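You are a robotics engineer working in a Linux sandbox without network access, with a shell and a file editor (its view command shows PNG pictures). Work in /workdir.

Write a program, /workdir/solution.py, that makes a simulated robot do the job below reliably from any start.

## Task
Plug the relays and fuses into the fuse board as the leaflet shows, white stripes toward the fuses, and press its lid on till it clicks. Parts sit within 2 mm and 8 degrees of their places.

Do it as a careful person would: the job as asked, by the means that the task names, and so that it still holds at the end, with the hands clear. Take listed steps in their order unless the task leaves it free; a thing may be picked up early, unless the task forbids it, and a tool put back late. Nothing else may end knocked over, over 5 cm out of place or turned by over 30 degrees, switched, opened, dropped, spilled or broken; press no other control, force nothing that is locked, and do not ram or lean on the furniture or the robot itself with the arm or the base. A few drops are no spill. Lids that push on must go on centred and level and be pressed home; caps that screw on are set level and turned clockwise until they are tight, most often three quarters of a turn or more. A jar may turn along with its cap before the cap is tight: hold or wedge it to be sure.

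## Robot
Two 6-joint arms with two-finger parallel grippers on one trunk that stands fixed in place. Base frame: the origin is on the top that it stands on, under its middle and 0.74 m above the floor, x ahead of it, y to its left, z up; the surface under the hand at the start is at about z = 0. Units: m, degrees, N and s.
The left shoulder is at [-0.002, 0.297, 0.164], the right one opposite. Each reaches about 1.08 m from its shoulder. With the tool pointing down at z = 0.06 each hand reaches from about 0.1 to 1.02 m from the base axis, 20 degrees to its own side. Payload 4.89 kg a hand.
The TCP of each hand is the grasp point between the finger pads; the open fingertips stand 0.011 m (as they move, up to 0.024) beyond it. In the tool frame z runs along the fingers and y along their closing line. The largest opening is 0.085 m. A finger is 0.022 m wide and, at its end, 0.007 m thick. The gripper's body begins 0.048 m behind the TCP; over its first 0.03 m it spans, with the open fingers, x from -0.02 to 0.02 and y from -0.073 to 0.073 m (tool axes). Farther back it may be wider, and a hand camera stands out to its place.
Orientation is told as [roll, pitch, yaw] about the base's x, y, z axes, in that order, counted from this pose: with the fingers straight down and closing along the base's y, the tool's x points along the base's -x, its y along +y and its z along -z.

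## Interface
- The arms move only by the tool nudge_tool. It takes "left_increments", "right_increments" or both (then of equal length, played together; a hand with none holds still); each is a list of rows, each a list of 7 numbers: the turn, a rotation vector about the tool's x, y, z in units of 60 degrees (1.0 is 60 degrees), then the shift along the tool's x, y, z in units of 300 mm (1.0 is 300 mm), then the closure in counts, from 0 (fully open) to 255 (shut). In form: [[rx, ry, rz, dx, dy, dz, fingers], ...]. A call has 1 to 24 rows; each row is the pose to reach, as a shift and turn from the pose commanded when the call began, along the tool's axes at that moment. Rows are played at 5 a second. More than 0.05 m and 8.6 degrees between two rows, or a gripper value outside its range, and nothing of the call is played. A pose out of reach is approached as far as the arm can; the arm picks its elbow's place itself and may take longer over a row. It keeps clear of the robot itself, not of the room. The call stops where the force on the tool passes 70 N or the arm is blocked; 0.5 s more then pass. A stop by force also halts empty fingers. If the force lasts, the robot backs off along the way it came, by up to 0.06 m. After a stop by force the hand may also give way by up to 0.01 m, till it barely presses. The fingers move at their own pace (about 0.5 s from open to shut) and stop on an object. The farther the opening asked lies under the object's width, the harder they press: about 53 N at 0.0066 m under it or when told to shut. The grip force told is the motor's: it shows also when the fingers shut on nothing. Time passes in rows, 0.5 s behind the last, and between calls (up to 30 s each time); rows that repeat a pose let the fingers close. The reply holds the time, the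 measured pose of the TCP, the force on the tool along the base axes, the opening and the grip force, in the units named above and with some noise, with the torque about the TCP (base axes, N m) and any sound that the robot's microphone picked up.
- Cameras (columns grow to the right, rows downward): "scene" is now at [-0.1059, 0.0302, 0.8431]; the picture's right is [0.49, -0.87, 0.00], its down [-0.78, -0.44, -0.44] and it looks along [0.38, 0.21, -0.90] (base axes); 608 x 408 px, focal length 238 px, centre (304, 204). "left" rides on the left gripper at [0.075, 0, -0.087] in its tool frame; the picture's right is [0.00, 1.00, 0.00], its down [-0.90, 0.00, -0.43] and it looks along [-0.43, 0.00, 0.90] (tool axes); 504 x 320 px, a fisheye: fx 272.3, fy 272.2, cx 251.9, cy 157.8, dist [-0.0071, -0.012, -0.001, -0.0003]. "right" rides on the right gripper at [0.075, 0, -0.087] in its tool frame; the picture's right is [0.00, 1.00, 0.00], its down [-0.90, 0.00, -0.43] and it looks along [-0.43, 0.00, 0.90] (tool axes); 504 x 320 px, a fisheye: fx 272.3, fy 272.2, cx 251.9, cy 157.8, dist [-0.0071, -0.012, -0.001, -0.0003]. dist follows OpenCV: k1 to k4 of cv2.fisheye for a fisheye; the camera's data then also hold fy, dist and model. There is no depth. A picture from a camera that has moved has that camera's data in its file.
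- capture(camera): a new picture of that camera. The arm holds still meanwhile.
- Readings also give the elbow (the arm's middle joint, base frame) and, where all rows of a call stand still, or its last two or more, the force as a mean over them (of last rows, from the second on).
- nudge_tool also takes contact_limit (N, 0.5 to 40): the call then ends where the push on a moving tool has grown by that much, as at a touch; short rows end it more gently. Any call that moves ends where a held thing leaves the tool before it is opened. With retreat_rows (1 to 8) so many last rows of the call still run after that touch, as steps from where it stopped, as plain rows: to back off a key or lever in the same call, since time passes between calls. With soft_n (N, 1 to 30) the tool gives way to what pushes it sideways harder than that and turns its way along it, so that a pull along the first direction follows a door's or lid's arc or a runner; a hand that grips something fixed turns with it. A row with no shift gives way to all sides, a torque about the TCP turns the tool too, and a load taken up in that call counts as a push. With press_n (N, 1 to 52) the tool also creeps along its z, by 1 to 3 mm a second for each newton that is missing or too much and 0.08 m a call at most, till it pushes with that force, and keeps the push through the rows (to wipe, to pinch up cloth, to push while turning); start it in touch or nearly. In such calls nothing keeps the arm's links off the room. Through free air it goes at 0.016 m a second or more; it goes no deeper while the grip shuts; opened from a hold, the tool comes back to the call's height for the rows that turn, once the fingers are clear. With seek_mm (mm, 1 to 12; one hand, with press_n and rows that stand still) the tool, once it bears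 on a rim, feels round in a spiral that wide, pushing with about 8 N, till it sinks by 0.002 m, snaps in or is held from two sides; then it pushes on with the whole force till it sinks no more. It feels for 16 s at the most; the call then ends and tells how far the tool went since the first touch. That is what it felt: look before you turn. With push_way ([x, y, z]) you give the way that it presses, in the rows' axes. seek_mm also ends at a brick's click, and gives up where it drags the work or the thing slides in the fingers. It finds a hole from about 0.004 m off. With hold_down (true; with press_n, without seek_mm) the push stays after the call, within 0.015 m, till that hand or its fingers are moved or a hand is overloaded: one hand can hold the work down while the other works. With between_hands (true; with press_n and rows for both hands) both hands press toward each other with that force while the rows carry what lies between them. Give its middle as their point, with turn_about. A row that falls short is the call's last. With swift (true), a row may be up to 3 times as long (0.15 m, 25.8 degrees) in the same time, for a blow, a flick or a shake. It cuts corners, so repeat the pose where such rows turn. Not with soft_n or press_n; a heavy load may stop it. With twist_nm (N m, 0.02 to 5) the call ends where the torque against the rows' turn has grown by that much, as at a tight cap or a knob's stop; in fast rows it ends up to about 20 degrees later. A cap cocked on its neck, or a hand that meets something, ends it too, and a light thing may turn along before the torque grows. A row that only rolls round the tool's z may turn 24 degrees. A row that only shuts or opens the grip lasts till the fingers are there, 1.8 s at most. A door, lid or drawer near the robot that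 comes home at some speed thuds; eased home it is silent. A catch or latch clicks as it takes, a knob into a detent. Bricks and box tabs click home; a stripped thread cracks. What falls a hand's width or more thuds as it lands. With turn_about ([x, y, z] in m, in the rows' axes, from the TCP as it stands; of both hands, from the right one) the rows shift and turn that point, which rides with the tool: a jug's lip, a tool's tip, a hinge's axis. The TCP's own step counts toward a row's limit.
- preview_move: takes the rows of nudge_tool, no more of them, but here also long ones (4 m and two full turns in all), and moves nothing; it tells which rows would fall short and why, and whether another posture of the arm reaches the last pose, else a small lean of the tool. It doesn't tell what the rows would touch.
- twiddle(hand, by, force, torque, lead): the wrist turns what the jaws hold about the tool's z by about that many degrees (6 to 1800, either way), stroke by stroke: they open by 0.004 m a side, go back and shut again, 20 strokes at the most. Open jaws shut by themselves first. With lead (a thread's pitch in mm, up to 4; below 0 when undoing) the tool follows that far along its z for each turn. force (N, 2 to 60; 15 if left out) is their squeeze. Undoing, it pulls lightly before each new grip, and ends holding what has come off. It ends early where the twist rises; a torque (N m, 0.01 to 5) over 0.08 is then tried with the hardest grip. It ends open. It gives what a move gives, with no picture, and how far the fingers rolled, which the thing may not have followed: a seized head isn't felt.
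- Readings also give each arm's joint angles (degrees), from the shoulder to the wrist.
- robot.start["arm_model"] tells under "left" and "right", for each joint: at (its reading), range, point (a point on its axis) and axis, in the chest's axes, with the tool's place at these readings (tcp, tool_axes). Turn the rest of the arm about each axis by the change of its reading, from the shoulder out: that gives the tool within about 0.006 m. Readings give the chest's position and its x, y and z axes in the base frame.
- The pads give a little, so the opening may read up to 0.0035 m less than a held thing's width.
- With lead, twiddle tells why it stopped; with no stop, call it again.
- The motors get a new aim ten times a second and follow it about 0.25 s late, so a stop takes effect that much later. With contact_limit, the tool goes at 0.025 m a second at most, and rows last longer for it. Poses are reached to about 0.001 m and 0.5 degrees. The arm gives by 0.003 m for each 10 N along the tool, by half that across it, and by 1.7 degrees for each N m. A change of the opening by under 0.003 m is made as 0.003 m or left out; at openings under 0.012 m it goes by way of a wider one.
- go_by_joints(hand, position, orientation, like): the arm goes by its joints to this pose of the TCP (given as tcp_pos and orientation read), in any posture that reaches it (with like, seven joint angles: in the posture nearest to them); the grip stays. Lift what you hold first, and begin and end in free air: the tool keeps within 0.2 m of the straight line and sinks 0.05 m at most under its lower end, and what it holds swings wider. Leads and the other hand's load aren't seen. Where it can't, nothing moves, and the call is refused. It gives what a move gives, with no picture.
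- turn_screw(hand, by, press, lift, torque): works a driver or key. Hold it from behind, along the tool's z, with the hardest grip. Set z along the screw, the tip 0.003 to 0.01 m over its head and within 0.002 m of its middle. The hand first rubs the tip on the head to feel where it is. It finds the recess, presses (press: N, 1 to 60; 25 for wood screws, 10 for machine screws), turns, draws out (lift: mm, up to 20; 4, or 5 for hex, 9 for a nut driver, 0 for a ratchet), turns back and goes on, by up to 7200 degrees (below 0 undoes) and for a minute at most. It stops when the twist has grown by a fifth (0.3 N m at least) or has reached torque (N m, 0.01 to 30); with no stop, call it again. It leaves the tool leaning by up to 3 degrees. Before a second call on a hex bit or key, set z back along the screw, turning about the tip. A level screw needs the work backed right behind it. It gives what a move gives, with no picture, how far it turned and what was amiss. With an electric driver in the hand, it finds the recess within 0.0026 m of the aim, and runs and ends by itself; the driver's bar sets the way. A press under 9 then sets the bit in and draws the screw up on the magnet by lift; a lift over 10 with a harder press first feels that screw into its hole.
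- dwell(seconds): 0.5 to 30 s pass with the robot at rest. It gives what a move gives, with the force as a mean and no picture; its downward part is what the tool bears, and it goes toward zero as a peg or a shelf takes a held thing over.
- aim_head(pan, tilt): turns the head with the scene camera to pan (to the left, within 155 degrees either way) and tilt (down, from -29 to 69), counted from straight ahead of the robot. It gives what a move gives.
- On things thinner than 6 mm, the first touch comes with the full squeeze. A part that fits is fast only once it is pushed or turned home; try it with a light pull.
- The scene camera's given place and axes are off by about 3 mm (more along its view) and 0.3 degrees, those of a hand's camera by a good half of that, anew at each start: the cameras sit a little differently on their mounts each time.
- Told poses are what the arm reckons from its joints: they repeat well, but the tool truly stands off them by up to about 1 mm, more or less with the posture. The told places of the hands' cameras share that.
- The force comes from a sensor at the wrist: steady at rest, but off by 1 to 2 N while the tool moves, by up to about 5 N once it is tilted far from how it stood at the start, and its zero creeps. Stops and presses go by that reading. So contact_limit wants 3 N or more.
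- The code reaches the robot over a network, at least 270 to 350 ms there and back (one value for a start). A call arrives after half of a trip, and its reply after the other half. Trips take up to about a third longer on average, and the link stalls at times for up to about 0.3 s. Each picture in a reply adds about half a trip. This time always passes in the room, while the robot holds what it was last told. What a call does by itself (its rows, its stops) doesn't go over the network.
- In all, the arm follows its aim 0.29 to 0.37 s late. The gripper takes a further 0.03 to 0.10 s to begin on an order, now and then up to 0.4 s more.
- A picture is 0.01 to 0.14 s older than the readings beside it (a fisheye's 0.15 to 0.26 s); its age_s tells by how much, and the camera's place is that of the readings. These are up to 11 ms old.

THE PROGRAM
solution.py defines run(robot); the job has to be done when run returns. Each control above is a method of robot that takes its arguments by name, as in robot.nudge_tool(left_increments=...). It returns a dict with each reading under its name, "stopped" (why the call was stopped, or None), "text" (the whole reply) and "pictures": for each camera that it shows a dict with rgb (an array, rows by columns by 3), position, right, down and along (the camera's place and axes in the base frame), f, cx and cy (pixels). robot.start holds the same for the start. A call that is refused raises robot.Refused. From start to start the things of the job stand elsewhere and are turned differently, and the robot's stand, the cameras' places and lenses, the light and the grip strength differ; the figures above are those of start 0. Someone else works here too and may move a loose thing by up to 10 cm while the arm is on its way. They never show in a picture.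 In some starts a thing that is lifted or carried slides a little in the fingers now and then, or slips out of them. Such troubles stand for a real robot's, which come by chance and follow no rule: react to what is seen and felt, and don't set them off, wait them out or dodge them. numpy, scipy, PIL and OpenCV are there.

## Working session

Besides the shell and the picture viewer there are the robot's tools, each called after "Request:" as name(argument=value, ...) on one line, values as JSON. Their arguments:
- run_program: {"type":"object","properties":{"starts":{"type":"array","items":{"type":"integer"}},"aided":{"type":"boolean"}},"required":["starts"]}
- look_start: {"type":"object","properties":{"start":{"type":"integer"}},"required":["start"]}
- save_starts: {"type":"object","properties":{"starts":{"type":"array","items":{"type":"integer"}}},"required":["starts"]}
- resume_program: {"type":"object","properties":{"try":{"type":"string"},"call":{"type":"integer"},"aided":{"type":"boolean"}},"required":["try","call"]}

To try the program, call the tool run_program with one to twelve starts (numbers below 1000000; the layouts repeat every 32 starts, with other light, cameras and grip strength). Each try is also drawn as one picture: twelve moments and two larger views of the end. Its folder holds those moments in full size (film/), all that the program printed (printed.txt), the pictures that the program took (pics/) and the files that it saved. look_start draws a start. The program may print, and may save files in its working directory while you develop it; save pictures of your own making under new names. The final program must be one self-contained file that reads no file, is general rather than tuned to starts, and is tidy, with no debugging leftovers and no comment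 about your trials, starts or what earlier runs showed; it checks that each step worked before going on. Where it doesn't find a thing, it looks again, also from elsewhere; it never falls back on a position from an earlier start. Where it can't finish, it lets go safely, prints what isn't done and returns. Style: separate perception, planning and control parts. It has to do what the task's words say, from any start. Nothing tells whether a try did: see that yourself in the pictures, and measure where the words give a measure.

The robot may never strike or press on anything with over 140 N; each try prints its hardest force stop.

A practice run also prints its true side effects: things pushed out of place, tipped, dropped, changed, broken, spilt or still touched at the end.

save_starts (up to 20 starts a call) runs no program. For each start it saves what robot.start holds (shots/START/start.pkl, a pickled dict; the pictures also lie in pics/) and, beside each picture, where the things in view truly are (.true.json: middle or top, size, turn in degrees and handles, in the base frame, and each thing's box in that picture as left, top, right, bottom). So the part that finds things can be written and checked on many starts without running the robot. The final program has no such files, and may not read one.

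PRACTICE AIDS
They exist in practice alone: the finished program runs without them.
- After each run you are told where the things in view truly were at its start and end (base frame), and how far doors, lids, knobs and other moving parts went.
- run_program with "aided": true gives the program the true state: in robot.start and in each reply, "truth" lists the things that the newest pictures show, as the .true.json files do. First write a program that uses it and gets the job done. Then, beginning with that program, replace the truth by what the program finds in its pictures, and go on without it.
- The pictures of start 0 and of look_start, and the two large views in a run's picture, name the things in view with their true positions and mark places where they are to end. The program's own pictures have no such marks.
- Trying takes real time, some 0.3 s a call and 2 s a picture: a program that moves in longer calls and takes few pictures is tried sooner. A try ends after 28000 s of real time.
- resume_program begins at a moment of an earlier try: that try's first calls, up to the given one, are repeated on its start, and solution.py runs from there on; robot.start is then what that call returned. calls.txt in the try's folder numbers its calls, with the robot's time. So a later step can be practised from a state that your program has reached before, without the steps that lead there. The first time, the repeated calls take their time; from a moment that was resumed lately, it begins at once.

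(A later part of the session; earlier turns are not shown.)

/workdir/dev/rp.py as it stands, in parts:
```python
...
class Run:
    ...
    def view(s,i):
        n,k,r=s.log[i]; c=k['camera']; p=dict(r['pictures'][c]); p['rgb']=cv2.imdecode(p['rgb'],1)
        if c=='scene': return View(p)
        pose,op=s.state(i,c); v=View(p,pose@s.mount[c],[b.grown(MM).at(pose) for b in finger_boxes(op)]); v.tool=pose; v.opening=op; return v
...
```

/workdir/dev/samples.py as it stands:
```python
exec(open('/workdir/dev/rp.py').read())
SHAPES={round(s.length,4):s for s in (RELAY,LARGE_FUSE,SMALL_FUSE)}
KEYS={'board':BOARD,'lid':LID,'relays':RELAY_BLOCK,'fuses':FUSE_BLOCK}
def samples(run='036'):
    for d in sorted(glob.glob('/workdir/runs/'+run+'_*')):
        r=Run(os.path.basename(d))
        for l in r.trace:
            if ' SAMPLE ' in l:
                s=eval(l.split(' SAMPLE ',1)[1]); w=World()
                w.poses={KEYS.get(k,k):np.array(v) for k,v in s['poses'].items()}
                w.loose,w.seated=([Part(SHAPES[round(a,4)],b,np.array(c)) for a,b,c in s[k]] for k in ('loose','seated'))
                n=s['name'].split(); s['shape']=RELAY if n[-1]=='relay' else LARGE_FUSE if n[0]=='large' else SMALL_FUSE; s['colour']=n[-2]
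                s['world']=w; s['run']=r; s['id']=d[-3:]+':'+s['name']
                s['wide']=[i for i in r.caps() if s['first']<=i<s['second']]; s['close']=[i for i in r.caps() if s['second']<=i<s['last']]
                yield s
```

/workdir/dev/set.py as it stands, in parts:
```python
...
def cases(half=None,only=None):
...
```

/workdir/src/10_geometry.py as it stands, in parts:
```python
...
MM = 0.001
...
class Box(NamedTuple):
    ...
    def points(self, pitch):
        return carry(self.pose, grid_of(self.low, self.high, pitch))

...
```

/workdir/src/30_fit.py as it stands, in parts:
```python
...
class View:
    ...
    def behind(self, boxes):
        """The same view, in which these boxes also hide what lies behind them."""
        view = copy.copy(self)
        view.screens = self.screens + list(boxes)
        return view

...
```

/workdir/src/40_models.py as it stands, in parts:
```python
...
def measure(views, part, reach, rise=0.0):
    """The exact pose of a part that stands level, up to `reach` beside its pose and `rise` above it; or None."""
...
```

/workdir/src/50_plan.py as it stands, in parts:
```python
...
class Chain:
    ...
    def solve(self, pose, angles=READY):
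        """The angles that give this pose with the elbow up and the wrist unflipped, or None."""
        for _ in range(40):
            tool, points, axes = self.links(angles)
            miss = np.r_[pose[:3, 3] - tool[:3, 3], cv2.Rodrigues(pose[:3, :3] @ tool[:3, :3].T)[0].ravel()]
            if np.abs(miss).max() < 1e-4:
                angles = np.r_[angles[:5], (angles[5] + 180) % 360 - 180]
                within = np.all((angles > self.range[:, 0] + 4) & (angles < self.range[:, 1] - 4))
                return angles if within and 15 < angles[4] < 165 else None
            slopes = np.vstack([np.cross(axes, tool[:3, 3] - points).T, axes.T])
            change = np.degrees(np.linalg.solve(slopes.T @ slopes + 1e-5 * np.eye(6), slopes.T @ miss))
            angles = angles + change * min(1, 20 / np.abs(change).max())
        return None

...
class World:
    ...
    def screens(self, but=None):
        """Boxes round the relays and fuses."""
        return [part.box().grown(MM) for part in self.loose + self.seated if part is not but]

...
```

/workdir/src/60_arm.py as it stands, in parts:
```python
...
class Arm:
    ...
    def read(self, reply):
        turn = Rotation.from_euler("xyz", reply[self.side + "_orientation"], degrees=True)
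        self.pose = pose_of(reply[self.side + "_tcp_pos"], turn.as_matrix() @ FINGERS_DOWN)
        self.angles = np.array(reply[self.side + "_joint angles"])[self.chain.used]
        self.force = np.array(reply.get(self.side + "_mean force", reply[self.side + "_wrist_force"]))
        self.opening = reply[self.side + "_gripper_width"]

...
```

```bash
cd /workdir; cat src/70_job.py
```

```text
# ----------------------------------------------------------------------------
# Control: getting about, looking, taking and setting down
# ----------------------------------------------------------------------------

ROOMY, SNUG = 0.012, 0.008  # how much wider than a part the fingers are opened
HOVER = 2 * MM


class Hands:
    """The two arms, of which one works while the other stays parked."""

    def __init__(self, robot, world):
        self.world = world
        self.arms = {side: Arm(robot, side) for side in ("left", "right")}
        self.arm = None

    def route(self, goal, opening, then=(), but=None):
        """A clear path for the working arm to the goal, from which it also reaches `then`; or None."""
        arm = self.arm
        paths = routes(arm.chain, arm.aim, goal, hand_points(opening, arm.load), self.world.obstacles(but))
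        return next((path for path in paths if arm.reaches(path + list(then))), None)

    def travel(self, goal):
        path = self.route(goal, self.arm.opening, but=self.arm.load)
        if path is None:
            raise Trouble("there is no clear way for the arm")
        self.arm.follow(path)

    def park(self):
        if self.arm is not None:
            self.travel(self.arm.chain.links(READY)[0])
            self.arm.swing(FOLDED, PARKED)
            self.arm = None

    def use(self, side):
        if self.arm is not self.arms[side]:
            self.park()
            self.arm = self.arms[side]
            self.arm.swing(FOLDED, READY)

    def look_from(self, poses):
        """A picture from the first of these poses that the arm can get to, or None."""
        for pose in poses:
            path = self.route(pose, self.arm.opening)
            if path is not None:
                self.arm.follow(path)
                return self.arm.look()
        return None

    def look_around(self, point, stations):
        """Pictures of a point from stations, each a turn from the arm's inward yaw and a distance."""
        self.arm.set_opening(WIDE_OPEN)
        views = [self.look_from(views_of(point, self.arm.inward + turn + np.array([0, 20, -20]), distance))
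                 for turn, distance in stations]
        if not any(views):
            raise OutOfReach("the arm can't get to where it would look from")
        return [view for view in views if view is not None]

    def sight(self, part, rise=0.0):
        """The part's exact pose, if it shows where it should be or up to `rise` above; else None."""
        views = self.look_around(carry(part.pose, part.shape.height * UP), [(-25, 0.08), (25, 0.07)])
        return measure([view.behind(self.world.screens()) for view in views], part, MM, rise)

    def look_down(self):
        """A picture of the whole bench, from high above it."""
        arm = self.arm
        arm.set_opening(WIDE_OPEN)
        self.travel(pose_of((0.34, arm.base[1] / 4, 0.68), FINGERS_DOWN) @ turned(z=90) @ inverse(arm.mount))
        return arm.look()

    def has_room(self, part, hold, play=SNUG):
        """Whether the arm can be at this hold on the part, with the fingers this much wider than it."""
        chain, hand = self.arm.chain, hand_points(part.grip.span(hold[:3, 1]) + play)
        return is_clear(chain, chain.solve(part.pose @ hold), hand, self.world.obstacles(but=part))

    def approach(self, part, hold, play=SNUG):
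        """A path to just above this hold on the part, or None."""
        if not self.has_room(part, hold, play):
            return None
        return self.route(above(part) @ hold, part.grip.span(hold[:3, 1]) + play, [part.pose @ hold])

    def take(self, part, hold, play, path):
        """Goes along the path, looks where the part is exactly, and closes the fingers on it."""
        arm, width = self.arm, part.grip.span(hold[:3, 1])
        trace("hold", part.colour, tilt_of(part.pose @ hold @ pose_of(axes=FINGERS_DOWN)), yaw_of(part.pose @ hold @ pose_of(axes=FINGERS_DOWN)))
        arm.set_opening(width + play)
        arm.follow(path)
        pose = measure([arm.look().behind(self.world.screens(but=part))], part, 4 * MM)
        if pose is None:
            raise Trouble("it is no longer where it was")
        part.pose = pose
        if gap_between(arm.aim, above(part) @ hold)[0] > 0.002:
            arm.slide(above(part) @ hold)
        if part.stands:
            arm.settle(pose @ hold, contact_limit=6)
        else:
            arm.alight(pose @ hold)
        miss = step_between(inverse(hold), inverse(arm.pose) @ pose)
        arm.set_opening(0)
        if abs(arm.opening - width) > 0.002:
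            raise Trouble("the fingers did not close on it")
        centred = miss * np.r_[1 - np.abs(hold[:3, 1]), np.abs(hold[:3, 1])]
        arm.load, arm.origin = replace(part, pose=inverse(hold) @ stepped(centred)), pose
        self.world.loose = [other for other in self.world.loose if other is not part]

    def grip(self, part, seat):
        """Grips a standing part in a way that also lets the arm set it down on the seat."""
        for play, hold in itertools.product((ROOMY, SNUG), holds_on(part, self.arm.base)):
            path = self.has_room(replace(part, pose=seat), hold) and self.approach(part, hold, play)
            if path:
                return self.take(part, hold, play, path)
        raise OutOfReach("the arm can't get a grip on it")

    def transfers(self, part, attitude, places):
        """Holds on a fallen part, each with where they can take it: in this attitude, just over one of the places."""
        for hold in holds_between(part, attitude):
            if self.approach(part, hold):
                ends = (replace(part, pose=shifted(z=HOVER) @ place @ attitude) for place in places)
                yield from ((hold, end) for end in ends if self.approach(end, hold))

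    def right(self, part, pocket):
        """Sets a fallen part upright: in this pocket, or with none on a free place. Gives it as it then is.

        Where one move won't do that, it is laid on its side at a place from which one will.
        """
        places, shape = self.world.free_places(), part.shape
        goal = (resting(shape, turned()), places) if pocket is None else (turned(), [pocket, pocket @ turned(z=180)])
        by_way = ((hold, end) for side in SIDES for hold, end in self.transfers(part, resting(shape, side), places)
                  if any(self.transfers(end, *goal)))
        for hold, end in itertools.chain(self.transfers(part, *goal), by_way):
            trace("transfer", end.pose[:3, 3] * 1e3, end.pose[2, :3], tilt_of(end.pose @ hold @ pose_of(axes=FINGERS_DOWN)))
            self.take(part, hold, SNUG, self.approach(part, hold))
            return self.set_down(shifted(z=-HOVER) @ end.pose)
        raise OutOfReach("the arm can't get a grip on it where it fell")

    def bring_over(self, seat, clearance):
        """Carries the load to above the seat and looks whether it slid. Gives the tool's pose for seating it."""
        arm = self.arm
        arm.rise(arm.load.shape.pins + 0.008, pace=0.005)
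        self.travel(shifted(z=clearance) @ seat @ inverse(arm.load.pose))
        if not arm.holds():
            raise Trouble("it slipped out of the fingers")
        pose = arm.pose @ arm.load.pose
        arm.load.pose = inverse(arm.pose) @ shifted(z=-slide_of(arm.look(), replace(arm.load, pose=pose))) @ pose
        return seat @ inverse(arm.load.pose)

    def enter(self, goal, depth, force):
        """Sets the load into an opening of this depth. Only where it is in does it give way to a push."""
        arm = self.arm
        rim = goal[2, 3] + depth
        arm.settle(shifted(z=depth + 0.002) @ goal, pace=0.008)
        arm.push(rim, 12)
        touch = arm.height

        def entered():
            return arm.clicked or touch - arm.height > 0.9 * MM or rim - arm.height > 3.8 * MM

        if not entered():
            arm.push(touch, 22)
        if not entered():
            arm.seek(force)
        if not entered():
            raise Trouble("it does not find its way in")

    def press_home(self, goal):
        arm = self.arm
        for force in (18, 28, 38, 48, 56):
            was_clicked = arm.clicked
            if was_clicked and arm.height - goal[2, 3] < 0.6 * MM:
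                break
            arm.push(goal[2, 3], force)
            if was_clicked or arm.force[2] > 50:
                break
        arm.ease()
        if not arm.clicked and not (arm.height - goal[2, 3] < MM and arm.stands_pull()):
            raise Trouble("it does not click home")

    def let_go(self, pose):
        """Opens the fingers and draws them off the load, which stays at this pose. Gives it as a part."""
        arm = self.arm
        part, arm.load = replace(arm.load, pose=pose), None
        arm.set_opening(arm.opening + SNUG)
        arm.rise(0.03, pace=0.01)
        return part

    def plug(self, socket):
        """Pushes the load home in the socket, lets go of it and checks that it sits there. Gives it as a part."""
        arm, seat = self.arm, self.arm.board @ socket.place
        arm.clicked, goal = False, seat @ inverse(arm.load.pose)
        if gap_between(arm.pose, goal)[0] > socket.depth - MM:
            goal = self.bring_over(seat, socket.depth + (0.035 if socket.shape == LID else 0.012))
            self.enter(goal, socket.depth, 45 if socket.shape in (RELAY, LID) else 31)
        self.press_home(goal)
        part = self.let_go(seat)
        if measure([arm.look().behind(self.world.screens())], part, MM) is None and self.sight(part) is None:
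            raise Trouble("it does not show in its place")
        return part

    def set_down(self, seat):
        """Sets the load down in a pocket or on a level top. Gives it as a part."""
        arm, pins = self.arm, self.arm.load.shape.pins
        arm.clicked, goal = False, self.bring_over(seat, pins + 0.012)
        if pins and any(box.distance(carry(seat, -pins / 2 * UP)) < 0 for box in self.world.obstacles()):
            self.enter(goal, pins, 12)
            arm.push(goal[2, 3], 2)
            arm.ease()
        else:
            arm.alight(goal)
        return self.let_go(seat)

    def clear(self):
        """After a trouble: puts back what is still held, and draws the fingers off whatever they were at.

        What has once failed to go back is lowered onto whatever is under it.
        """
        arm = self.arm
        if arm is None:
            return
        arm.aim = arm.pose
        if arm.load is not None and arm.holds():
            origin, arm.origin = arm.origin, None
            if origin is not None:
                self.set_down(origin)
            else:
                arm.lower()
        arm.load = None
        if arm.height < 0.12:
            arm.set_opening(arm.opening + 0.006)
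            arm.rise(0.04, pace=0.01)


# ----------------------------------------------------------------------------
# The job
# ----------------------------------------------------------------------------

HEAD_AIMS = ((0, 69), (20, 62), (-20, 62))
LOOK_TURNS = (0, 0, 60, -60, 0)  # one for each attempt at a step


class Job:
    """The steps of the job, and how to go on after a trouble."""

    def __init__(self, robot):
        self.robot = robot
        self.world = World()
        self.hands = Hands(robot, self.world)
        self.scene_error = np.eye(4)
        self.pockets = {}
        self.muddled, self.retries = False, 0

    def overview(self, source):
        """A view of the whole bench: from the head at an aim, or from high up with the camera of one side's hand."""
        if source in self.hands.arms:
            self.hands.use(source)
            return self.hands.look_down()
        self.hands.park()
        self.robot.aim_head(pan=source[0], tilt=source[1])
        view = View(self.robot.capture(camera="scene")["pictures"]["scene"])
        view.pose = inverse(self.scene_error) @ view.pose
        return view

    def survey(self):
        """Finds the large things, from one place after the other. Each further attempt begins elsewhere."""
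        sources, found, poses = HEAD_AIMS + tuple(self.hands.arms), {}, self.world.poses
        bases = [shifted(*arm.base) for arm in self.hands.arms.values()]
        for source in sources[self.retries:] + sources[:self.retries]:
            found = find_things(self.overview(source), bases, poses.get(BOARD), source in HEAD_AIMS) | found
            poses.update(found)
            if all(thing in found for thing in (BOARD, LID, *BLOCKS)) and LEAFLET in poses:
                break
        self.world.loose = []

    def measure_board(self):
        """Finds the board's slots with the working arm's camera, and how far off the scene camera is."""
        arm, poses = self.hands.arm, self.world.poses
        board = self.world.pose_of(BOARD)
        views = self.hands.look_around(carry(board, BOARD.height * UP),
                                       [(-2 * arm.inward, 0.08), (-arm.inward, 0.08), (0, 0.1), (0, 0.05)])
        top, correction, support = calibrate([view.behind(self.world.screens()) for view in views], board)
        if support < 0.75:
            del poses[BOARD]
            raise Trouble("the board's slots don't show where they should")
        arm.board, arm.mount = top, arm.mount @ correction
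        error = shifted(*board[:2, 3] - top[:2, 3])
        self.scene_error = error @ self.scene_error
        poses.update({thing: inverse(error) @ pose for thing, pose in poses.items()})
        poses[BOARD] = top @ shifted(z=-BOARD.height)

    def with_either_arm(self, pose, step):
        """Does a step at this pose with the arm that reaches across to it, or else with the other."""
        sides = ("right", "left") if pose[1, 3] > 0 else ("left", "right")
        for side in sides:
            self.hands.use(side)
            if self.hands.arm.board is None:
                self.measure_board()
            try:
                return step()
            except OutOfReach:
                if side == sides[-1]:
                    raise

    def look_at(self, thing, height, model):
        """Measures a block or the lid with a hand camera, and gives the pictures."""
        pose, turn = self.world.pose_of(thing), LOOK_TURNS[self.retries]
        views = self.with_either_arm(pose, lambda: self.hands.look_around(
            carry(self.world.poses[thing], height * UP), [(turn - 25, 0.12), (turn + 25, 0.1)]))
        fit = fit_outline(views, model, self.world.poses[thing])
        trace("locate", fit.pose[:2, 3] * 1e3, yaw_of(fit.pose), fit.support)
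        if fit.support < 0.5:
            raise Trouble("it is no longer where it was")
        self.world.poses[thing] = fit.pose
        return views

    def find_in_block(self, socket):
        """A part for this socket from those that stand in its block; None if one of its kind is astray."""
        world, block = self.world, block_of(socket)
        if not any(part.suits(socket) for part in world.loose):
            views = self.look_at(block, block.shape.height, outline_model(block.shape))
            world.loose = [part for part in read_pockets(views, block, world.poses[block]) if part is not None]
            trace("parts", [(p.colour, round(p.shape.length * 1e3), round(yaw_of(p.pose))) for p in world.loose])
        if self.retries:
            world.loose = [part for part in world.loose if not part.suits(socket) or self.hands.sight(part) is not None]
        if sum(part.suits(socket) for part in world.loose + world.seated) < number_like(socket):
            return None
        part = next(part for part in world.loose if part.suits(socket))
        self.pockets[socket] = inverse(world.poses[block]) @ part.pose
        return part

    def look_at_stray(self, socket, point):
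        """The socket's part, if it lies at this point; else None."""
        turn = LOOK_TURNS[self.retries] / 3
        views = self.hands.look_around(point, [(turn + step, 0.08) for step in (-75, -25, 25, 75)])
        return fit_stray([view.behind(self.world.solids()) for view in views], socket.shape, socket.colour, point)

    def seek_stray(self, socket):
        """Seeks the socket's part along the way from its block to the board."""
        turn = LOOK_TURNS[self.retries] / 2
        way = np.linspace(*(self.world.pose_of(thing)[:3, 3] for thing in (block_of(socket), BOARD)), 3)
        views = [view.behind(self.world.solids())
                 for point in way for view in self.hands.look_around(point, [(turn - 35, 0.16), (turn + 35, 0.16)])]
        for point in spot_patches(views, socket.shape, socket.colour, 8):
            pose, score = fit_body(views, socket.shape, socket.colour, point)
            trace("patch", point * 1e3, score)
            part = self.look_at_stray(socket, carry(pose, socket.shape.middle)) if score > 1 else None
            if part is not None:
                return part
        raise Trouble("it is nowhere to be seen")

    def recover(self, socket):
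        """Finds a part that has fallen and gets it to stand: a relay on its pins, a fuse in its pocket."""
        block = self.world.pose_of(block_of(socket))
        if not self.retries or not (socket.shape.keyed or socket in self.pockets):
            raise Trouble("it is not in its block")
        pocket = None if socket.shape.keyed else block @ self.pockets[socket]
        part = self.with_either_arm(block, lambda: self.seek_stray(socket))
        for _ in range(4):
            trace("lies", part.middle * 1e3, part.pose[2, :3])
            if part.stands:
                return part
            part = self.with_either_arm(block, lambda: self.hands.right(part, pocket))
            if part.stands and pocket is not None and self.hands.sight(part) is not None:
                return part
            part = self.look_at_stray(socket, part.middle)
            if part is None:
                break
        raise Trouble("it does not come to stand")

    def find_fallen_lid(self):
        """Seeks the lid along its way to the board."""
        pose = self.world.pose_of(LID)
        way = [pose, *straight(pose, self.world.pose_of(BOARD), 6)]
        stations = [(-share * self.hands.arm.inward, 0.16) for share in (0, 0.5, 1, 1.5)]
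        fit = fit_fallen_lid(self.hands.look_around(carry(way[3], LID.height * UP), stations), way)
        trace("fallen lid", carry(fit.pose, 0.032 * UP), yaw_of(fit.pose), tilt_of(fit.pose), fit.support)
        if fit.support < 0.45:
            raise Trouble("it is nowhere to be seen")
        self.world.poses[LID] = fit.pose

    def find_lid(self):
        try:
            self.look_at(LID, LID.height, lid_model)
        except Trouble:
            if not self.retries:
                raise
            self.with_either_arm(self.world.pose_of(LID), self.find_fallen_lid)
        return Part(LID, LID_SOCKET.colour, self.world.poses[LID])

    def find_in_socket(self, socket):
        """The part that a broken-off attempt has left standing in this socket, or None."""
        def step():
            seat = self.hands.arm.board @ socket.place
            return self.hands.sight(Part(socket.shape, socket.colour, seat), socket.depth)

        pose = self.with_either_arm(self.world.pose_of(BOARD), step) if self.retries else None
        return None if pose is None else Part(socket.shape, socket.colour, pose)

    def fill(self, socket):
        """Finds the socket's part, takes it there and pushes it home."""
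        def grip():
            seat = self.hands.arm.board @ socket.place
            if not part.shape.keyed and part.pose[:3, 0] @ seat[:3, 0] < 0:
                part.pose = part.pose @ turned(z=180)
            self.hands.grip(part, seat)

        part = self.find_in_socket(socket)
        if part is None:
            part = self.find_lid() if socket.shape == LID else self.find_in_block(socket) or self.recover(socket)
        self.with_either_arm(part.pose, grip)
        self.world.seat(self.hands.plug(socket))

    def attempt(self, name, step, *arguments):
        """Does a step. After a trouble it frees the hand, looks anew at the bench and tries again."""
        trace("step", name)
        for retries in range(len(LOOK_TURNS)):
            self.retries = retries
            try:
                if self.muddled:
                    self.hands.clear()
                    self.survey()
                    self.muddled = False
                step(*arguments)
                return True
            except (Trouble, self.robot.Refused) as trouble:
                trace("TROUBLE", trouble)
                self.muddled, reason = True, trouble
        print(f"Not done: {name} ({reason}).")
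        return False

    def begin(self):
        for arm in self.hands.arms.values():
            arm.stow()

    def run(self):
        if not self.attempt("the job", self.begin):
            return
        filled = []
        for sockets in (RELAY_SOCKETS, FUSE_SOCKETS, [LID_SOCKET]):
            if LID_SOCKET in sockets and not all(filled):
                print("Not done: the lid (parts are missing under it).")
                break
            self.attempt("looking over the bench", self.survey)
            filled += [self.attempt(f"the {socket.name}", self.fill, socket) for socket in sockets]
        self.attempt("parking the arm", self.hands.park)


def run(robot):
    Job(robot).run()
```

```bash
cd /workdir; diff src_v3d/70_job.py src/70_job.py | head -330; cat dev/e2e.py dev/mke2e.sh dev/e2erep.sh
```

```text
6a7,10
> ROOMY, SNUG = 0.012, 0.008  # how much wider than a part the fingers are opened
> HOVER = 2 * MM
> 
> 
69,83c73,88
<     def grip(self, part, seat):
<         """Grips a standing part in a way that also lets the arm set it down on the seat."""
<         arm = self.arm
<         grip = HANDLE if part.shape == LID else part.shape
<         above, obstacles = shifted(z=grip.height + 0.006), self.world.obstacles(but=part)
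<         for opening, hold in itertools.product((grip.length + 0.012, grip.length + 0.008), holds_on(part, arm.base)):
<             ends = [(part.pose @ hold, opening), (seat @ hold, grip.length + 0.008)]
<             if all(is_clear(arm.chain, arm.chain.solve(pose), hand_points(width), obstacles) for pose, width in ends):
<                 path = self.route(part.pose @ above @ hold, max(opening, arm.opening), [part.pose @ hold])
<                 if path is not None:
<                     break
<         else:
<             raise OutOfReach("the arm can't get a grip on it")
<         trace("hold", part.colour, tilt_of(hold @ pose_of(axes=FINGERS_DOWN)), yaw_of(hold @ pose_of(axes=FINGERS_DOWN)))
<         arm.set_opening(opening)
---
>     def has_room(self, part, hold, play=SNUG):
>         """Whether the arm can be at this hold on the part, with the fingers this much wider than it."""
>         chain, hand = self.arm.chain, hand_points(part.grip.span(hold[:3, 1]) + play)
>         return is_clear(chain, chain.solve(part.pose @ hold), hand, self.world.obstacles(but=part))
> 
>     def approach(self, part, hold, play=SNUG):
>         """A path to just above this hold on the part, or None."""
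>         if not self.has_room(part, hold, play):
>             return None
>         return self.route(above(part) @ hold, part.grip.span(hold[:3, 1]) + play, [part.pose @ hold])
> 
>     def take(self, part, hold, play, path):
>         """Goes along the path, looks where the part is exactly, and closes the fingers on it."""
>         arm, width = self.arm, part.grip.span(hold[:3, 1])
>         trace("hold", part.colour, tilt_of(part.pose @ hold @ pose_of(axes=FINGERS_DOWN)), yaw_of(part.pose @ hold @ pose_of(axes=FINGERS_DOWN)))
>         arm.set_opening(width + play)
89,91c94,99
<         if gap_between(arm.aim, pose @ above @ hold)[0] > 0.002:
<             arm.slide(pose @ above @ hold)
<         arm.settle(pose @ hold, contact_limit=6)
---
>         if gap_between(arm.aim, above(part) @ hold)[0] > 0.002:
>             arm.slide(above(part) @ hold)
>         if part.stands:
>             arm.settle(pose @ hold, contact_limit=6)
>         else:
>             arm.alight(pose @ hold)
94c102
<         if abs(arm.opening - grip.length) > 0.002:
---
>         if abs(arm.opening - width) > 0.002:
96c104,105
<         arm.load, arm.origin = replace(part, pose=inverse(hold) @ stepped(miss * [0, 1, 1, 1, 0, 0])), pose
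---
>         centred = miss * np.r_[1 - np.abs(hold[:3, 1]), np.abs(hold[:3, 1])]
>         arm.load, arm.origin = replace(part, pose=inverse(hold) @ stepped(centred)), pose
98a108,137
>     def grip(self, part, seat):
>         """Grips a standing part in a way that also lets the arm set it down on the seat."""
>         for play, hold in itertools.product((ROOMY, SNUG), holds_on(part, self.arm.base)):
>             path = self.has_room(replace(part, pose=seat), hold) and self.approach(part, hold, play)
>             if path:
>                 return self.take(part, hold, play, path)
>         raise OutOfReach("the arm can't get a grip on it")
> 
>     def transfers(self, part, attitude, places):
>         """Holds on a fallen part, each with where they can take it: in this attitude, just over one of the places."""
>         for hold in holds_between(part, attitude):
>             if self.approach(part, hold):
>                 ends = (replace(part, pose=shifted(z=HOVER) @ place @ attitude) for place in places)
>                 yield from ((hold, end) for end in ends if self.approach(end, hold))
> 
>     def right(self, part, pocket):
>         """Sets a fallen part upright: in this pocket, or with none on a free place. Gives it as it then is.
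> 
>         Where one move won't do that, it is laid on its side at a place from which one will.
>         """
>         places, shape = self.world.free_places(), part.shape
>         goal = (resting(shape, turned()), places) if pocket is None else (turned(), [pocket, pocket @ turned(z=180)])
>         by_way = ((hold, end) for side in SIDES for hold, end in self.transfers(part, resting(shape, side), places)
>                   if any(self.transfers(end, *goal)))
>         for hold, end in itertools.chain(self.transfers(part, *goal), by_way):
>             trace("transfer", end.pose[:3, 3] * 1e3, end.pose[2, :3], tilt_of(end.pose @ hold @ pose_of(axes=FINGERS_DOWN)))
>             self.take(part, hold, SNUG, self.approach(part, hold))
>             return self.set_down(shifted(z=-HOVER) @ end.pose)
>         raise OutOfReach("the arm can't get a grip on it where it fell")
> 
145c184
<         arm.set_opening(arm.opening + 0.008)
---
>         arm.set_opening(arm.opening + SNUG)
162,170c201,211
<     def put_back(self, seat):
<         """Sets the load down in a pocket or on the bench."""
<         arm, shape = self.arm, self.arm.load.shape
<         arm.clicked, goal = False, self.bring_over(seat, shape.pins + 0.012)
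<         if shape.pins:
<             self.enter(goal, shape.pins, 12)
<         arm.push(goal[2, 3], 2)
<         arm.ease()
<         self.let_go(seat)
---
>     def set_down(self, seat):
>         """Sets the load down in a pocket or on a level top. Gives it as a part."""
>         arm, pins = self.arm, self.arm.load.shape.pins
>         arm.clicked, goal = False, self.bring_over(seat, pins + 0.012)
>         if pins and any(box.distance(carry(seat, -pins / 2 * UP)) < 0 for box in self.world.obstacles()):
>             self.enter(goal, pins, 12)
>             arm.push(goal[2, 3], 2)
>             arm.ease()
>         else:
>             arm.alight(goal)
>         return self.let_go(seat)
184c225
<                 self.put_back(origin)
---
>                 self.set_down(origin)
201a243,244
>     """The steps of the job, and how to go on after a trouble."""
> 
206a250
>         self.pockets = {}
273,274c317,318
<         """A part for this socket, from those that stand in its block."""
<         world, block = self.world, next(block for block in BLOCKS if socket in block.sockets)
---
>         """A part for this socket from those that stand in its block; None if one of its kind is astray."""
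>         world, block = self.world, block_of(socket)
279,281c323,328
<         part = next((part for part in world.loose if part.suits(socket)), None)
<         if part is None:
<             raise Trouble("it is not in its block")
---
>         if self.retries:
>             world.loose = [part for part in world.loose if not part.suits(socket) or self.hands.sight(part) is not None]
>         if sum(part.suits(socket) for part in world.loose + world.seated) < number_like(socket):
>             return None
>         part = next(part for part in world.loose if part.suits(socket))
>         self.pockets[socket] = inverse(world.poses[block]) @ part.pose
283a331,369
>     def look_at_stray(self, socket, point):
>         """The socket's part, if it lies at this point; else None."""
>         turn = LOOK_TURNS[self.retries] / 3
>         views = self.hands.look_around(point, [(turn + step, 0.08) for step in (-75, -25, 25, 75)])
>         return fit_stray([view.behind(self.world.solids()) for view in views], socket.shape, socket.colour, point)
> 
>     def seek_stray(self, socket):
>         """Seeks the socket's part along the way from its block to the board."""
>         turn = LOOK_TURNS[self.retries] / 2
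>         way = np.linspace(*(self.world.pose_of(thing)[:3, 3] for thing in (block_of(socket), BOARD)), 3)
>         views = [view.behind(self.world.solids())
>                  for point in way for view in self.hands.look_around(point, [(turn - 35, 0.16), (turn + 35, 0.16)])]
>         for point in spot_patches(views, socket.shape, socket.colour, 8):
>             pose, score = fit_body(views, socket.shape, socket.colour, point)
>             trace("patch", point * 1e3, score)
>             part = self.look_at_stray(socket, carry(pose, socket.shape.middle)) if score > 1 else None
>             if part is not None:
>                 return part
>         raise Trouble("it is nowhere to be seen")
> 
>     def recover(self, socket):
>         """Finds a part that has fallen and gets it to stand: a relay on its pins, a fuse in its pocket."""
>         block = self.world.pose_of(block_of(socket))
>         if not self.retries or not (socket.shape.keyed or socket in self.pockets):
>             raise Trouble("it is not in its block")
>         pocket = None if socket.shape.keyed else block @ self.pockets[socket]
>         part = self.with_either_arm(block, lambda: self.seek_stray(socket))
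>         for _ in range(4):
>             trace("lies", part.middle * 1e3, part.pose[2, :3])
>             if part.stands:
>                 return part
>             part = self.with_either_arm(block, lambda: self.hands.right(part, pocket))
>             if part.stands and pocket is not None and self.hands.sight(part) is not None:
>                 return part
>             part = self.look_at_stray(socket, part.middle)
>             if part is None:
>                 break
>         raise Trouble("it does not come to stand")
> 
321c407,409
<         part = self.find_in_socket(socket) or (self.find_lid() if socket.shape == LID else self.find_in_block(socket))
---
>         part = self.find_in_socket(socket)
>         if part is None:
>             part = self.find_lid() if socket.shape == LID else self.find_in_block(socket) or self.recover(socket)

# ---- injected drops (development only)
_RNG = np.random.default_rng()
_CUR = {}
_CHANCE = __CHANCE__
def inject_drop(self, goal, share):
    arm = self.arm
    path = self.route(goal, arm.opening, but=arm.load)
    k = min(int(share * (len(path) - 2)), 19)
    path = path[:k + 3]
    rows = arm.rows(path + path[-1:] * 2)
    arm.closure = float(255 * (1 - (arm.opening + 0.012) / WIDE_OPEN))
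    for row in rows[arm.side + '_increments'][k:]: row[6] = arm.closure
    arm.read(arm.robot.nudge_tool(**rows)); arm.aim = path[-1]
    trace('INJECT drop', arm.load.colour, arm.load.shape.length, share, k, path[k][:3, 3])
_travel = Hands.travel
def travel(self, goal):
    if self.arm.load is None or not _CUR.get('drop'):
        return _travel(self, goal)
    _CUR['drop'] = False
    inject_drop(self, goal, _RNG.uniform(0.15, 0.95))
    raise Trouble('injected')
Hands.travel = travel
_fill = Job.fill
def fill(self, socket):
    if not self.retries:
        _CUR['drop'] = socket.shape != LID and _RNG.uniform() < _CHANCE
    _fill(self, socket)
    trace('SEATED', socket.name, self.retries)
Job.fill = fill
#!/bin/sh
cd /workdir; sed "s/__CHANCE__/$1/" dev/e2e.py > tmp/e2e_now.py; ./mk.sh tmp/e2e_now.py
#!/bin/sh
cd /workdir/runs
for d in $1*; do echo "== $d"; grep -E "INJECT|TROUBLE|SEATED.* [1-9]$|lies|transfer|REPLY|Traceback|Error|^real" $d/trace.txt | grep -v -E "TROUBLE injected|REPLY .* None" | cut -c1-${2:-150}; done
```

```bash
cd /workdir; cat dev/set.py dev/v2.py dev/u9.py dev/two.sh; ls /tmp/fits*.pkl; ls tmp/set | tr '\n' ' '; nproc
```

```text
exec(open('/workdir/dev/lib.py').read())
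import time
SHAPES={round(s.length,4):s for s in (RELAY,LARGE_FUSE,SMALL_FUSE)}
KEYS={'board':BOARD,'lid':LID,'relays':RELAY_BLOCK,'fuses':FUSE_BLOCK}
def unpack(p,cam,tool,op):
    v=View(dict(p,rgb=cv2.imdecode(p['rgb'],1)),cam,[b.grown(MM).at(tool) for b in finger_boxes(op)]); v.tool=tool; return v
def cases(half=None,only=None):
    fs=sorted(glob.glob('/workdir/tmp/set/*.pkl'))
    if only: fs=[f for f in fs if re_.search(only,os.path.basename(f)[:-4]+' '+load(f)['id'])]
    for f in fs if half is None else fs[int(half)::2]:
        s=load(f); w=World(); s['key']=os.path.basename(f)[:-4]
        w.poses={KEYS.get(k,k):v for k,v in s['world']['poses'].items()}
        w.loose,w.seated=([Part(SHAPES[round(a,4)],b,c) for a,b,c in s['world'][k]] for k in ('loose','seated'))
        s['world']=w; s['shape']=SHAPES[round(s['length'],4)]
        s['views']=lambda kind,s=s: [unpack(*x).behind(s['world'].solids()) for x in s[kind]]
        yield s
import re as re_
exec(open('/workdir/dev/set.py').read())
AREA=WORK_AREA.points(0.005); AREA=AREA[np.min([np.linalg.norm(AREA-b[:3,3],axis=1) for b in BASES],0)>0.125]
def centre(p,shape): return carry(p,(0,0,(shape.height-shape.pins)/2))
for s in cases(sys.argv[1],sys.argv[2]):
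    V=s['views']('wide'); c=np.array(s['truth']['centre']); out=[]; t0=time.time()
    for i,p in enumerate(spot_patches(V,s['shape'],s['colour'],AREA,10)):
        near=np.linalg.norm((p-c)[:2])<0.025
        if not near and i>1: continue
        f=fit_body(V,s['shape'],s['colour'],p)
        out.append('%d%s%.2f'%(i,'*' if near else ':',f.score)+(' d=%.1f z=%.1f n=%d'%(1e3*np.linalg.norm(carry(f.pose,s['shape'].middle)-c),1e3*carry(f.pose,s['shape'].middle)[2],len(views_onto(V,s['colour'],p))) if near and f.pose is not None else ''))
        if near and i>0: break
    print(s['key'],s['id'],s['truth']['centre'],s['truth']['tilt'],out,'%.0f s'%(time.time()-t0),flush=True)
exec(open('/workdir/dev/samples.py').read())
import time
F={**load('/tmp/fits0.pkl'),**load('/tmp/fits1.pkl')}
S=[(n,s) for n,s in enumerate(samples()) if F.get(n) is not None][int(sys.argv[1])::2]
class Fake:
    def __init__(s,start): s.start=start
def trace(*w):
    if w[0]=='transfer': T.append('%s up %s tilt %.0f'%(w[1].round(),w[2].round(1),w[3]))
for n,s in S:
    t0=time.time(); T=[]; h=Hands(Fake(s['run'].start),s['world']); part=Part(s['shape'],s['colour'],F[n])
    if part.stands: print(n,s['id'],'stands'); continue
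    calls=[0]
    def reaches(self,poses): calls[0]+=1; return True
    Arm.reaches=reaches
    h.take=lambda part,hold,play,path: T.append('pick %.0f'%tilt_of(part.pose@hold@pose_of(axes=FINGERS_DOWN)))
    h.set_down=lambda pose: Part(part.shape,part.colour,pose)
    for side in (('right','left') if s['shape'].keyed else ('left','right')):
        h.arm=h.arms[side]; h.arm.aim=h.arm.chain.links(READY)[0]; h.arm.opening=0.085
        try:
            while not part.stands: part=h.right(part,None if s['shape'].keyed else np.array(s['origin']))
            break
        except OutOfReach: T.append(side+' NO')
    print(n,s['id'],s['truth']['centre'],s['truth']['tilt'],len(s['world'].free_places())//8,T,calls,'%.0f s'%(time.time()-t0),flush=True)
#!/bin/sh
cd /workdir; (OMP_NUM_THREADS=1 timeout 570 python $1 0 $2 > /tmp/a.txt 2>&1 &  OMP_NUM_THREADS=1 timeout 570 python $1 1 $2 > /tmp/b.txt 2>&1; wait); sort /tmp/a.txt /tmp/b.txt
/tmp/fits0.pkl
/tmp/fits1.pkl
37_00.pkl 37_01.pkl 37_02.pkl 37_03.pkl 37_04.pkl 37_05.pkl 37_06.pkl 37_07.pkl 37_08.pkl 37_09.pkl 37_10.pkl 37_11.pkl 37_12.pkl 37_13.pkl 37_14.pkl 37_15.pkl 37_16.pkl 37_17.pkl 37_18.pkl 37_19.pkl 37_20.pkl 37_21.pkl 37_22.pkl a00.pkl a01.pkl a03.pkl a05.pkl a07.pkl a09.pkl a10.pkl a11.pkl a12.pkl a19.pkl a22.pkl a23.pkl a24.pkl a25.pkl a26.pkl a27.pkl a28.pkl a29.pkl a31.pkl a32.pkl a33.pkl a34.pkl a35.pkl a36.pkl a37.pkl a38.pkl a39.pkl a40.pkl a42.pkl a43.pkl a46.pkl 2
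```

```bash
cd /workdir; cp -r src src_v4a; python - <<'PY'
import re
def sub(f,a,b,n=1):
    t=open(f).read(); assert t.count(a)>=1,(f,a); open(f,'w').write(t.replace(a,b,n))
sub('src/70_job.py',"return measure([view.behind(self.world.screens()) for view in views], part, MM, rise)","return measure([view.behind(self.world.screens(but=part)) for view in views], part, MM, rise)")
sub('src/50_plan.py',"""                return angles if within and 15 < angles[4] < 165 else None""","""                return angles if within and 15 < angles[4] < 165 and points[3, 2] > 0.14 else None""")
sub('src/50_plan.py',"with the elbow up and the wrist unflipped, or None","with the elbow up and the wrist high and unflipped, or None")
PY
cat dev/lib.py | head -40; ls dev; cat dev/tail.py
```

```text
import glob,pickle,sys,os
_src=''.join(open(f).read() for f in sorted(glob.glob('/workdir/src/*.py')))
exec(compile(_src,'all','exec'))
np.set_printoptions(precision=3,suppress=True,linewidth=170)
def load(p): return pickle.load(open(p,'rb'))
def pic(p):
    d=load(p if p.endswith('.pkl') else p+'.pkl'); return list(d['pictures'].values())[0]
def draw(view,edges,pose,sc=4,box=None,gain=1.3):
    e=edges.where(view.in_sight(carry(pose,edges.point))); px=view.pixels(carry(pose,e.point))
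    if box is None:
        lo=np.maximum(px.min(0).astype(int)-15,0); hi=px.max(0).astype(int)+15
    else: lo,hi=np.array(box[:2]),np.array(box[2:])
    im=(255*(view.rgb[lo[1]:hi[1],lo[0]:hi[0],::-1]/255)**(1/gain)).astype(np.uint8)
    im=cv2.resize(im,None,fx=sc,fy=sc,interpolation=cv2.INTER_CUBIC)
    for p in ((px-lo+0.5)*sc-0.5): cv2.circle(im,(int(round(p[0]*16)),int(round(p[1]*16))),14,(255,0,255),-1,cv2.LINE_AA,4)
    return im[::-1,::-1].copy() if view.bend is not None else im
def sheet(ims,cols,path,size=None):
    h=max(i.shape[0] for i in ims); w=max(i.shape[1] for i in ims)
    if size: w,h=size; ims=[cv2.resize(i,None,fx=min(w/i.shape[1],h/i.shape[0])*.999,fy=min(w/i.shape[1],h/i.shape[0])*.999,interpolation=cv2.INTER_AREA) for i in ims]
    ims=[np.pad(i,((0,h-i.shape[0]),(0,w-i.shape[1]),(0,0))) for i in ims]
    while len(ims)%cols: ims.append(ims[0]*0)
    cv2.imwrite(path,np.vstack([np.hstack(ims[i:i+cols]) for i in range(0,len(ims),cols)]))
BASES=[shifted(0.06,0.42),shifted(0.06,-0.42)]
ba.py
base.py
bo.py
cam.py
collect.py
drop.py
e1.py
e2.py
e2e.py
e2erep.sh
e3.py
e4.py
e4b.py
e5.py
e6.py
e7.py
e8.py
geo.py
geo2.py
geo3.py
inj.py
kin.py
lib.py
mkdrop.sh
mke2e.sh
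mkinj.sh
mkset.py
mont.py
rep.sh
rp.py
samples.py
sc.py
set.py
summ.py
t1.py
t10.py
t11.py
t12.py
t13.py
t14.py
t15.py
t16.py
t17.py
t18.py
t19.py
t2.py
t20.py
t21.py
t22.py
t23.py
t24.py
t25.py
t26.py
t27.py
t28.py
t29.py
t3.py
t30.py
t4.py
t5.py
t6.py
t7.py
t8.py
t9.py
tail.py
two.sh
u1.py
u10.py
u11.py
u12.py
u13.py
u14.py
u15.py
u16.py
u2.py
u3.py
u4.py
u5.py
u6.py
u7.py
u8.py
u9.py
v1.py
v2.py
v3.py
v4.py
v5.py
v6.py
v7.py
wall.py
x1.py
x2.py


# ---- development harness
import pickle, time, traceback
np.set_printoptions(precision=2, suppress=True, linewidth=200)
_LOG = []
_OUT = []
def trace(*what):
    _OUT.append('[%d] ' % len(_LOG) + ' '.join('%.3f' % w if isinstance(w, (float, np.floating)) and abs(w) > 0.1 else '%.4f' % w if isinstance(w, (float, np.floating)) else str(w) for w in what))
class _Recorder:
    def __init__(self, robot):
        self.robot, self.start, self.Refused = robot, robot.start, robot.Refused
    def __getattr__(self, name):
        def call(**kw):
            began = time.time()
            try:
                reply = getattr(self.robot, name)(**kw)
            except self.Refused as e:
                _LOG.append((name, kw, str(e))); trace('REFUSED', name, str(e)[:200]); raise
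            kept = dict(reply, real=time.time() - began, clock=began)
            if kept.get('pictures'):
                kept['pictures'] = {c: dict(p, rgb=cv2.imencode('.png', p['rgb'])[1]) for c, p in kept['pictures'].items()}
            _LOG.append((name, kw, kept))
            tail = reply['text'].split('head pan')[-1].split('\n')[1:] if 'head pan' in reply['text'] else []
            tail = [l for l in tail if not l.startswith('stops so far')]
            if reply['stopped'] or (tail and tail != ['heard: snap']): trace('REPLY', name, reply['stopped'], tail)
            return reply
        return call
_run = run
def run(robot):
    began = time.time()
    try:
        _run(_Recorder(robot))
    except Exception:
        _OUT.append(traceback.format_exc()); print(traceback.format_exc()[-300:])
    finally:
        pickle.dump((robot.start, _LOG), open('log.pkl', 'wb'))
        open('trace.txt', 'w').write('\n'.join(_OUT) + '\nreal %.0f s\n' % (time.time() - began))
```

```bash
cd /workdir; cat dev/mkset.py; python - <<'PY'
exec(open('/workdir/dev/set.py').read())
for s in cases():
    print(s['key'],s['id'],s['truth']['centre'],s['truth']['tilt'],len(s['wide']),len(s['close']))
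PY
```

```text
exec(open('/workdir/dev/samples.py').read())
import re
OUT='/workdir/tmp/set'; os.makedirs(OUT,exist_ok=True)
def pack(r,i):
    n,k,rep=r.log[i]; c=k['camera']; pose,op=r.state(i,c); return (rep['pictures'][c],pose@r.mount[c],pose,op)
def wdump(w): return dict(poses={next((n for n,k in KEYS.items() if k==t),t):p for t,p in w.poses.items()},loose=[(p.shape.length,p.colour,p.pose) for p in w.loose],seated=[(p.shape.length,p.colour,p.pose) for p in w.seated])
def slim(start): return {k:v for k,v in start.items()}
k=0
if '036' in sys.argv:
  for n,s in enumerate(samples()):
    if s['truth'] and s['truth']['centre'][2]>0 and n not in (2,4,6,8,20,21,41,44,45):
        r=s['run']; pickle.dump(dict(id=s['id'],length=s['shape'].length,colour=s['colour'],truth=s['truth'],origin=np.array(s['origin']),world=wdump(s['world']),wide=[pack(r,i) for i in s['wide']],close=[pack(r,i) for i in s['close']],start=r.start),open(f'{OUT}/a{n:02d}.pkl','wb'))
for run in [a for a in sys.argv[1:] if a!='036']:
  for d in sorted(glob.glob('/workdir/runs/'+run+'_*')):
    r=Run(os.path.basename(d)); L=r.trace; at=lambda l:int(l[1:l.index(']')])
    for j,l in enumerate(L):
        if ' INJECT ' not in l: continue
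        colour,length=l.split()[3],float(l.split()[4]); shape=SHAPES[length]
        stop=next((m for m in range(j+1,len(L)) if ' step ' in L[m] or ' INJECT ' in L[m]),len(L))
        pl=[m for m in range(j,stop) if ' patch ' in L[m]]
        if not pl: continue
        i=at(L[pl[0]]); caps=[c for c in r.caps() if at(l)<c<i]
        scene=[c for c in caps if r.log[c][1]['camera']=='scene']
        wide=[c for c in caps[-6:] if r.log[c][1]['camera']!='scene' and r.view(c).tool[2,3]>0.13]
        top=list(r.board.values())[0]; w=World(); first=[c for c in r.caps() if r.log[c][1]['camera']=='scene'][0]
        err=shifted(*find_things(r.view(first),BASES,None,True)[BOARD][:2,3]-top[:2,3]); v=r.view(scene[0]); v.pose=inverse(err)@v.pose
        w.poses=find_things(v,BASES,top@shifted(z=-.04),True)
        socket=[s for s in RELAY_SOCKETS+FUSE_SOCKETS if s.shape==shape and s.colour==colour][0]; block=block_of(socket)
        loc=[L[m] for m in range(j,pl[0]) if ' locate ' in L[m]][-1]; x,y,yaw=map(float,re.findall(r'-?\d+\.\d*',loc)[:3]); w.poses[block]=level_pose(x/1e3,y/1e3,0,yaw)
        name=('' if shape==RELAY else 'large ' if shape==LARGE_FUSE else 'small ')+colour+(' relay' if shape==RELAY else ' fuse')
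        T=[]
        for c in caps:
            for t,p in zip([t for t in r.log[c][2]['truth'] if t['name'].split()[-1] in('relay','fuse')],truth_parts(r,c)):
                if all(np.linalg.norm(np.array(t['centre'])-u['centre'])>.004 for u,_ in T): T.append((t,p))
        pockets=[w.poses[block]@shifted(*q,0.018) for q in block.pockets]; truth=None
        for t,p in T:
            if t.get('tilt',0)<5 and min(np.linalg.norm(p.pose[:3,3]-(top@s.place)[:3,3]) for s in RELAY_SOCKETS+FUSE_SOCKETS)<.003: w.seated.append(p)
            elif t.get('tilt',0)<5 and min(np.linalg.norm(p.pose[:3,3]-q[:3,3]) for q in pockets)<.004: w.loose.append(p)
            elif t['name']==name and (truth is None or True) and not (t.get('tilt',0)<5 and abs(p.pose[2,3]-.018)<.002): truth=t
        if truth is None: print(d[-3:],name,'no truth'); continue
        before=[p for c in r.caps() if c<at(l) for p in truth_parts(r,c) if p.shape==shape and p.colour==colour and min(np.linalg.norm(p.pose[:3,3]-q[:3,3]) for q in pockets)<.004]
        li=[m for m in range(j,stop) if ' lies ' in L[m]]
        close=[c for c in r.caps() if c<at(L[li[0]])][-4:] if li else []
        pickle.dump(dict(id=d[-3:]+':'+name,length=length,colour=colour,truth=truth,origin=before[-1].pose if before else None,world=wdump(w),wide=[pack(r,c) for c in wide],close=[pack(r,c) for c in close],start=r.start),open(f'{OUT}/{run[1:]}_{k:02d}.pkl','wb'))
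        print(k,d[-3:],name,truth['centre'],truth.get('tilt'),len(wide),len(close),len(w.loose),len(w.seated),bool(before),flush=True); k+=1
37_00 119:green relay [0.013, 0.232, 0.032] 90 6 4
37_01 119:large orange fuse [0.187, -0.246, 0.022] 90 6 4
37_02 119:large yellow fuse [0.188, -0.025, 0.044] 90 6 4
37_03 119:large blue fuse [0.158, -0.071, 0.044] 90 6 4
37_04 119:small red fuse [0.229, -0.22, 0.021] 90 6 4
37_05 119:small yellow fuse [0.176, -0.127, 0.005] 83 6 4
37_06 120:green relay [0.165, 0.041, 0.059] 0 6 4
37_07 120:large orange fuse [0.168, -0.231, 0.022] 90 6 4
37_08 120:large green fuse [0.22, -0.236, 0.028] 111 6 4
37_09 120:large yellow fuse [0.267, -0.229, 0.004] 90 6 4
37_10 120:large blue fuse [0.132, -0.325, 0.004] 90 6 4
37_11 120:small blue fuse [0.206, -0.169, 0.009] 180 6 4
37_12 121:grey relay [0.144, 0.217, 0.019] 0 6 0
37_13 121:green relay [0.213, 0.132, 0.023] 157 6 4
37_14 121:black relay [0.026, 0.073, 0.014] 90 6 0
37_15 121:large yellow fuse [0.157, -0.055, 0.044] 90 6 4
37_16 121:small yellow fuse [0.316, -0.136, 0.003] 90 6 4
37_17 122:black relay [0.092, 0.038, 0.019] 0 6 0
37_18 122:large green fuse [0.171, -0.145, 0.004] 90 6 4
37_19 122:large red fuse [0.135, -0.14, 0.005] 79 6 4
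37_20 122:large yellow fuse [0.291, -0.062, 0.01] 90 6 4
37_21 122:large blue fuse [0.211, -0.129, 0.007] 90 6 4
37_22 122:small blue fuse [0.25, -0.138, 0.003] 90 6 4
a00 113:black relay [-0.002, 0.154, 0.014] 90 6 4
a01 113:green relay [0.333, 0.031, 0.014] 90 6 4
a03 113:large orange fuse [0.029, -0.176, 0.033] 90 6 4
a05 113:large red fuse [0.01, -0.093, 0.004] 90 6 4
a07 113:large blue fuse [0.082, -0.067, 0.004] 90 6 4
a09 114:grey relay [0.203, 0.33, 0.014] 90 6 4
a10 114:green relay [0.014, 0.257, 0.014] 90 6 4
a11 114:black relay [0.184, 0.18, 0.014] 90 6 4
a12 114:large orange fuse [0.176, -0.238, 0.022] 90 6 4
a19 115:black relay [0.045, 0.212, 0.031] 27 6 4
a22 115:black relay [0.13, 0.191, 0.014] 90 6 4
a23 115:large green fuse [0.059, -0.075, 0.004] 90 6 4
a24 115:large red fuse [0.058, -0.183, 0.033] 90 6 4
a25 115:small red fuse [0.189, -0.19, 0.003] 90 6 4
a26 115:small yellow fuse [0.123, -0.142, 0.003] 90 6 4
a27 116:black relay [0.159, 0.134, 0.014] 90 6 4
a28 116:grey relay [0.08, 0.207, 0.033] 25 6 4
a29 116:green relay [0.095, -0.024, 0.014] 90 6 4
a31 116:large red fuse [0.09, 0.011, 0.004] 90 6 4
a32 116:large yellow fuse [0.297, -0.158, 0.017] 180 6 4
a33 116:large blue fuse [-0.004, -0.089, 0.004] 90 6 4
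a34 116:small blue fuse [0.261, -0.228, 0.009] 180 6 4
a35 116:small red fuse [0.107, -0.296, 0.021] 90 6 4
a36 117:grey relay [0.067, 0.166, 0.033] 25 6 4
a37 117:green relay [0.131, 0.083, 0.059] 0 6 4
a38 117:black relay [0.076, 0.027, 0.014] 90 6 4
a39 118:black relay [0.052, 0.047, 0.014] 90 6 4
a40 118:black relay [0.259, 0.113, 0.019] 180 6 4
a42 118:large red fuse [0.035, -0.079, 0.004] 90 6 4
a43 118:large blue fuse [0.137, -0.046, 0.044] 90 6 4
a46 118:small yellow fuse [0.161, -0.184, 0.003] 90 6 4
```

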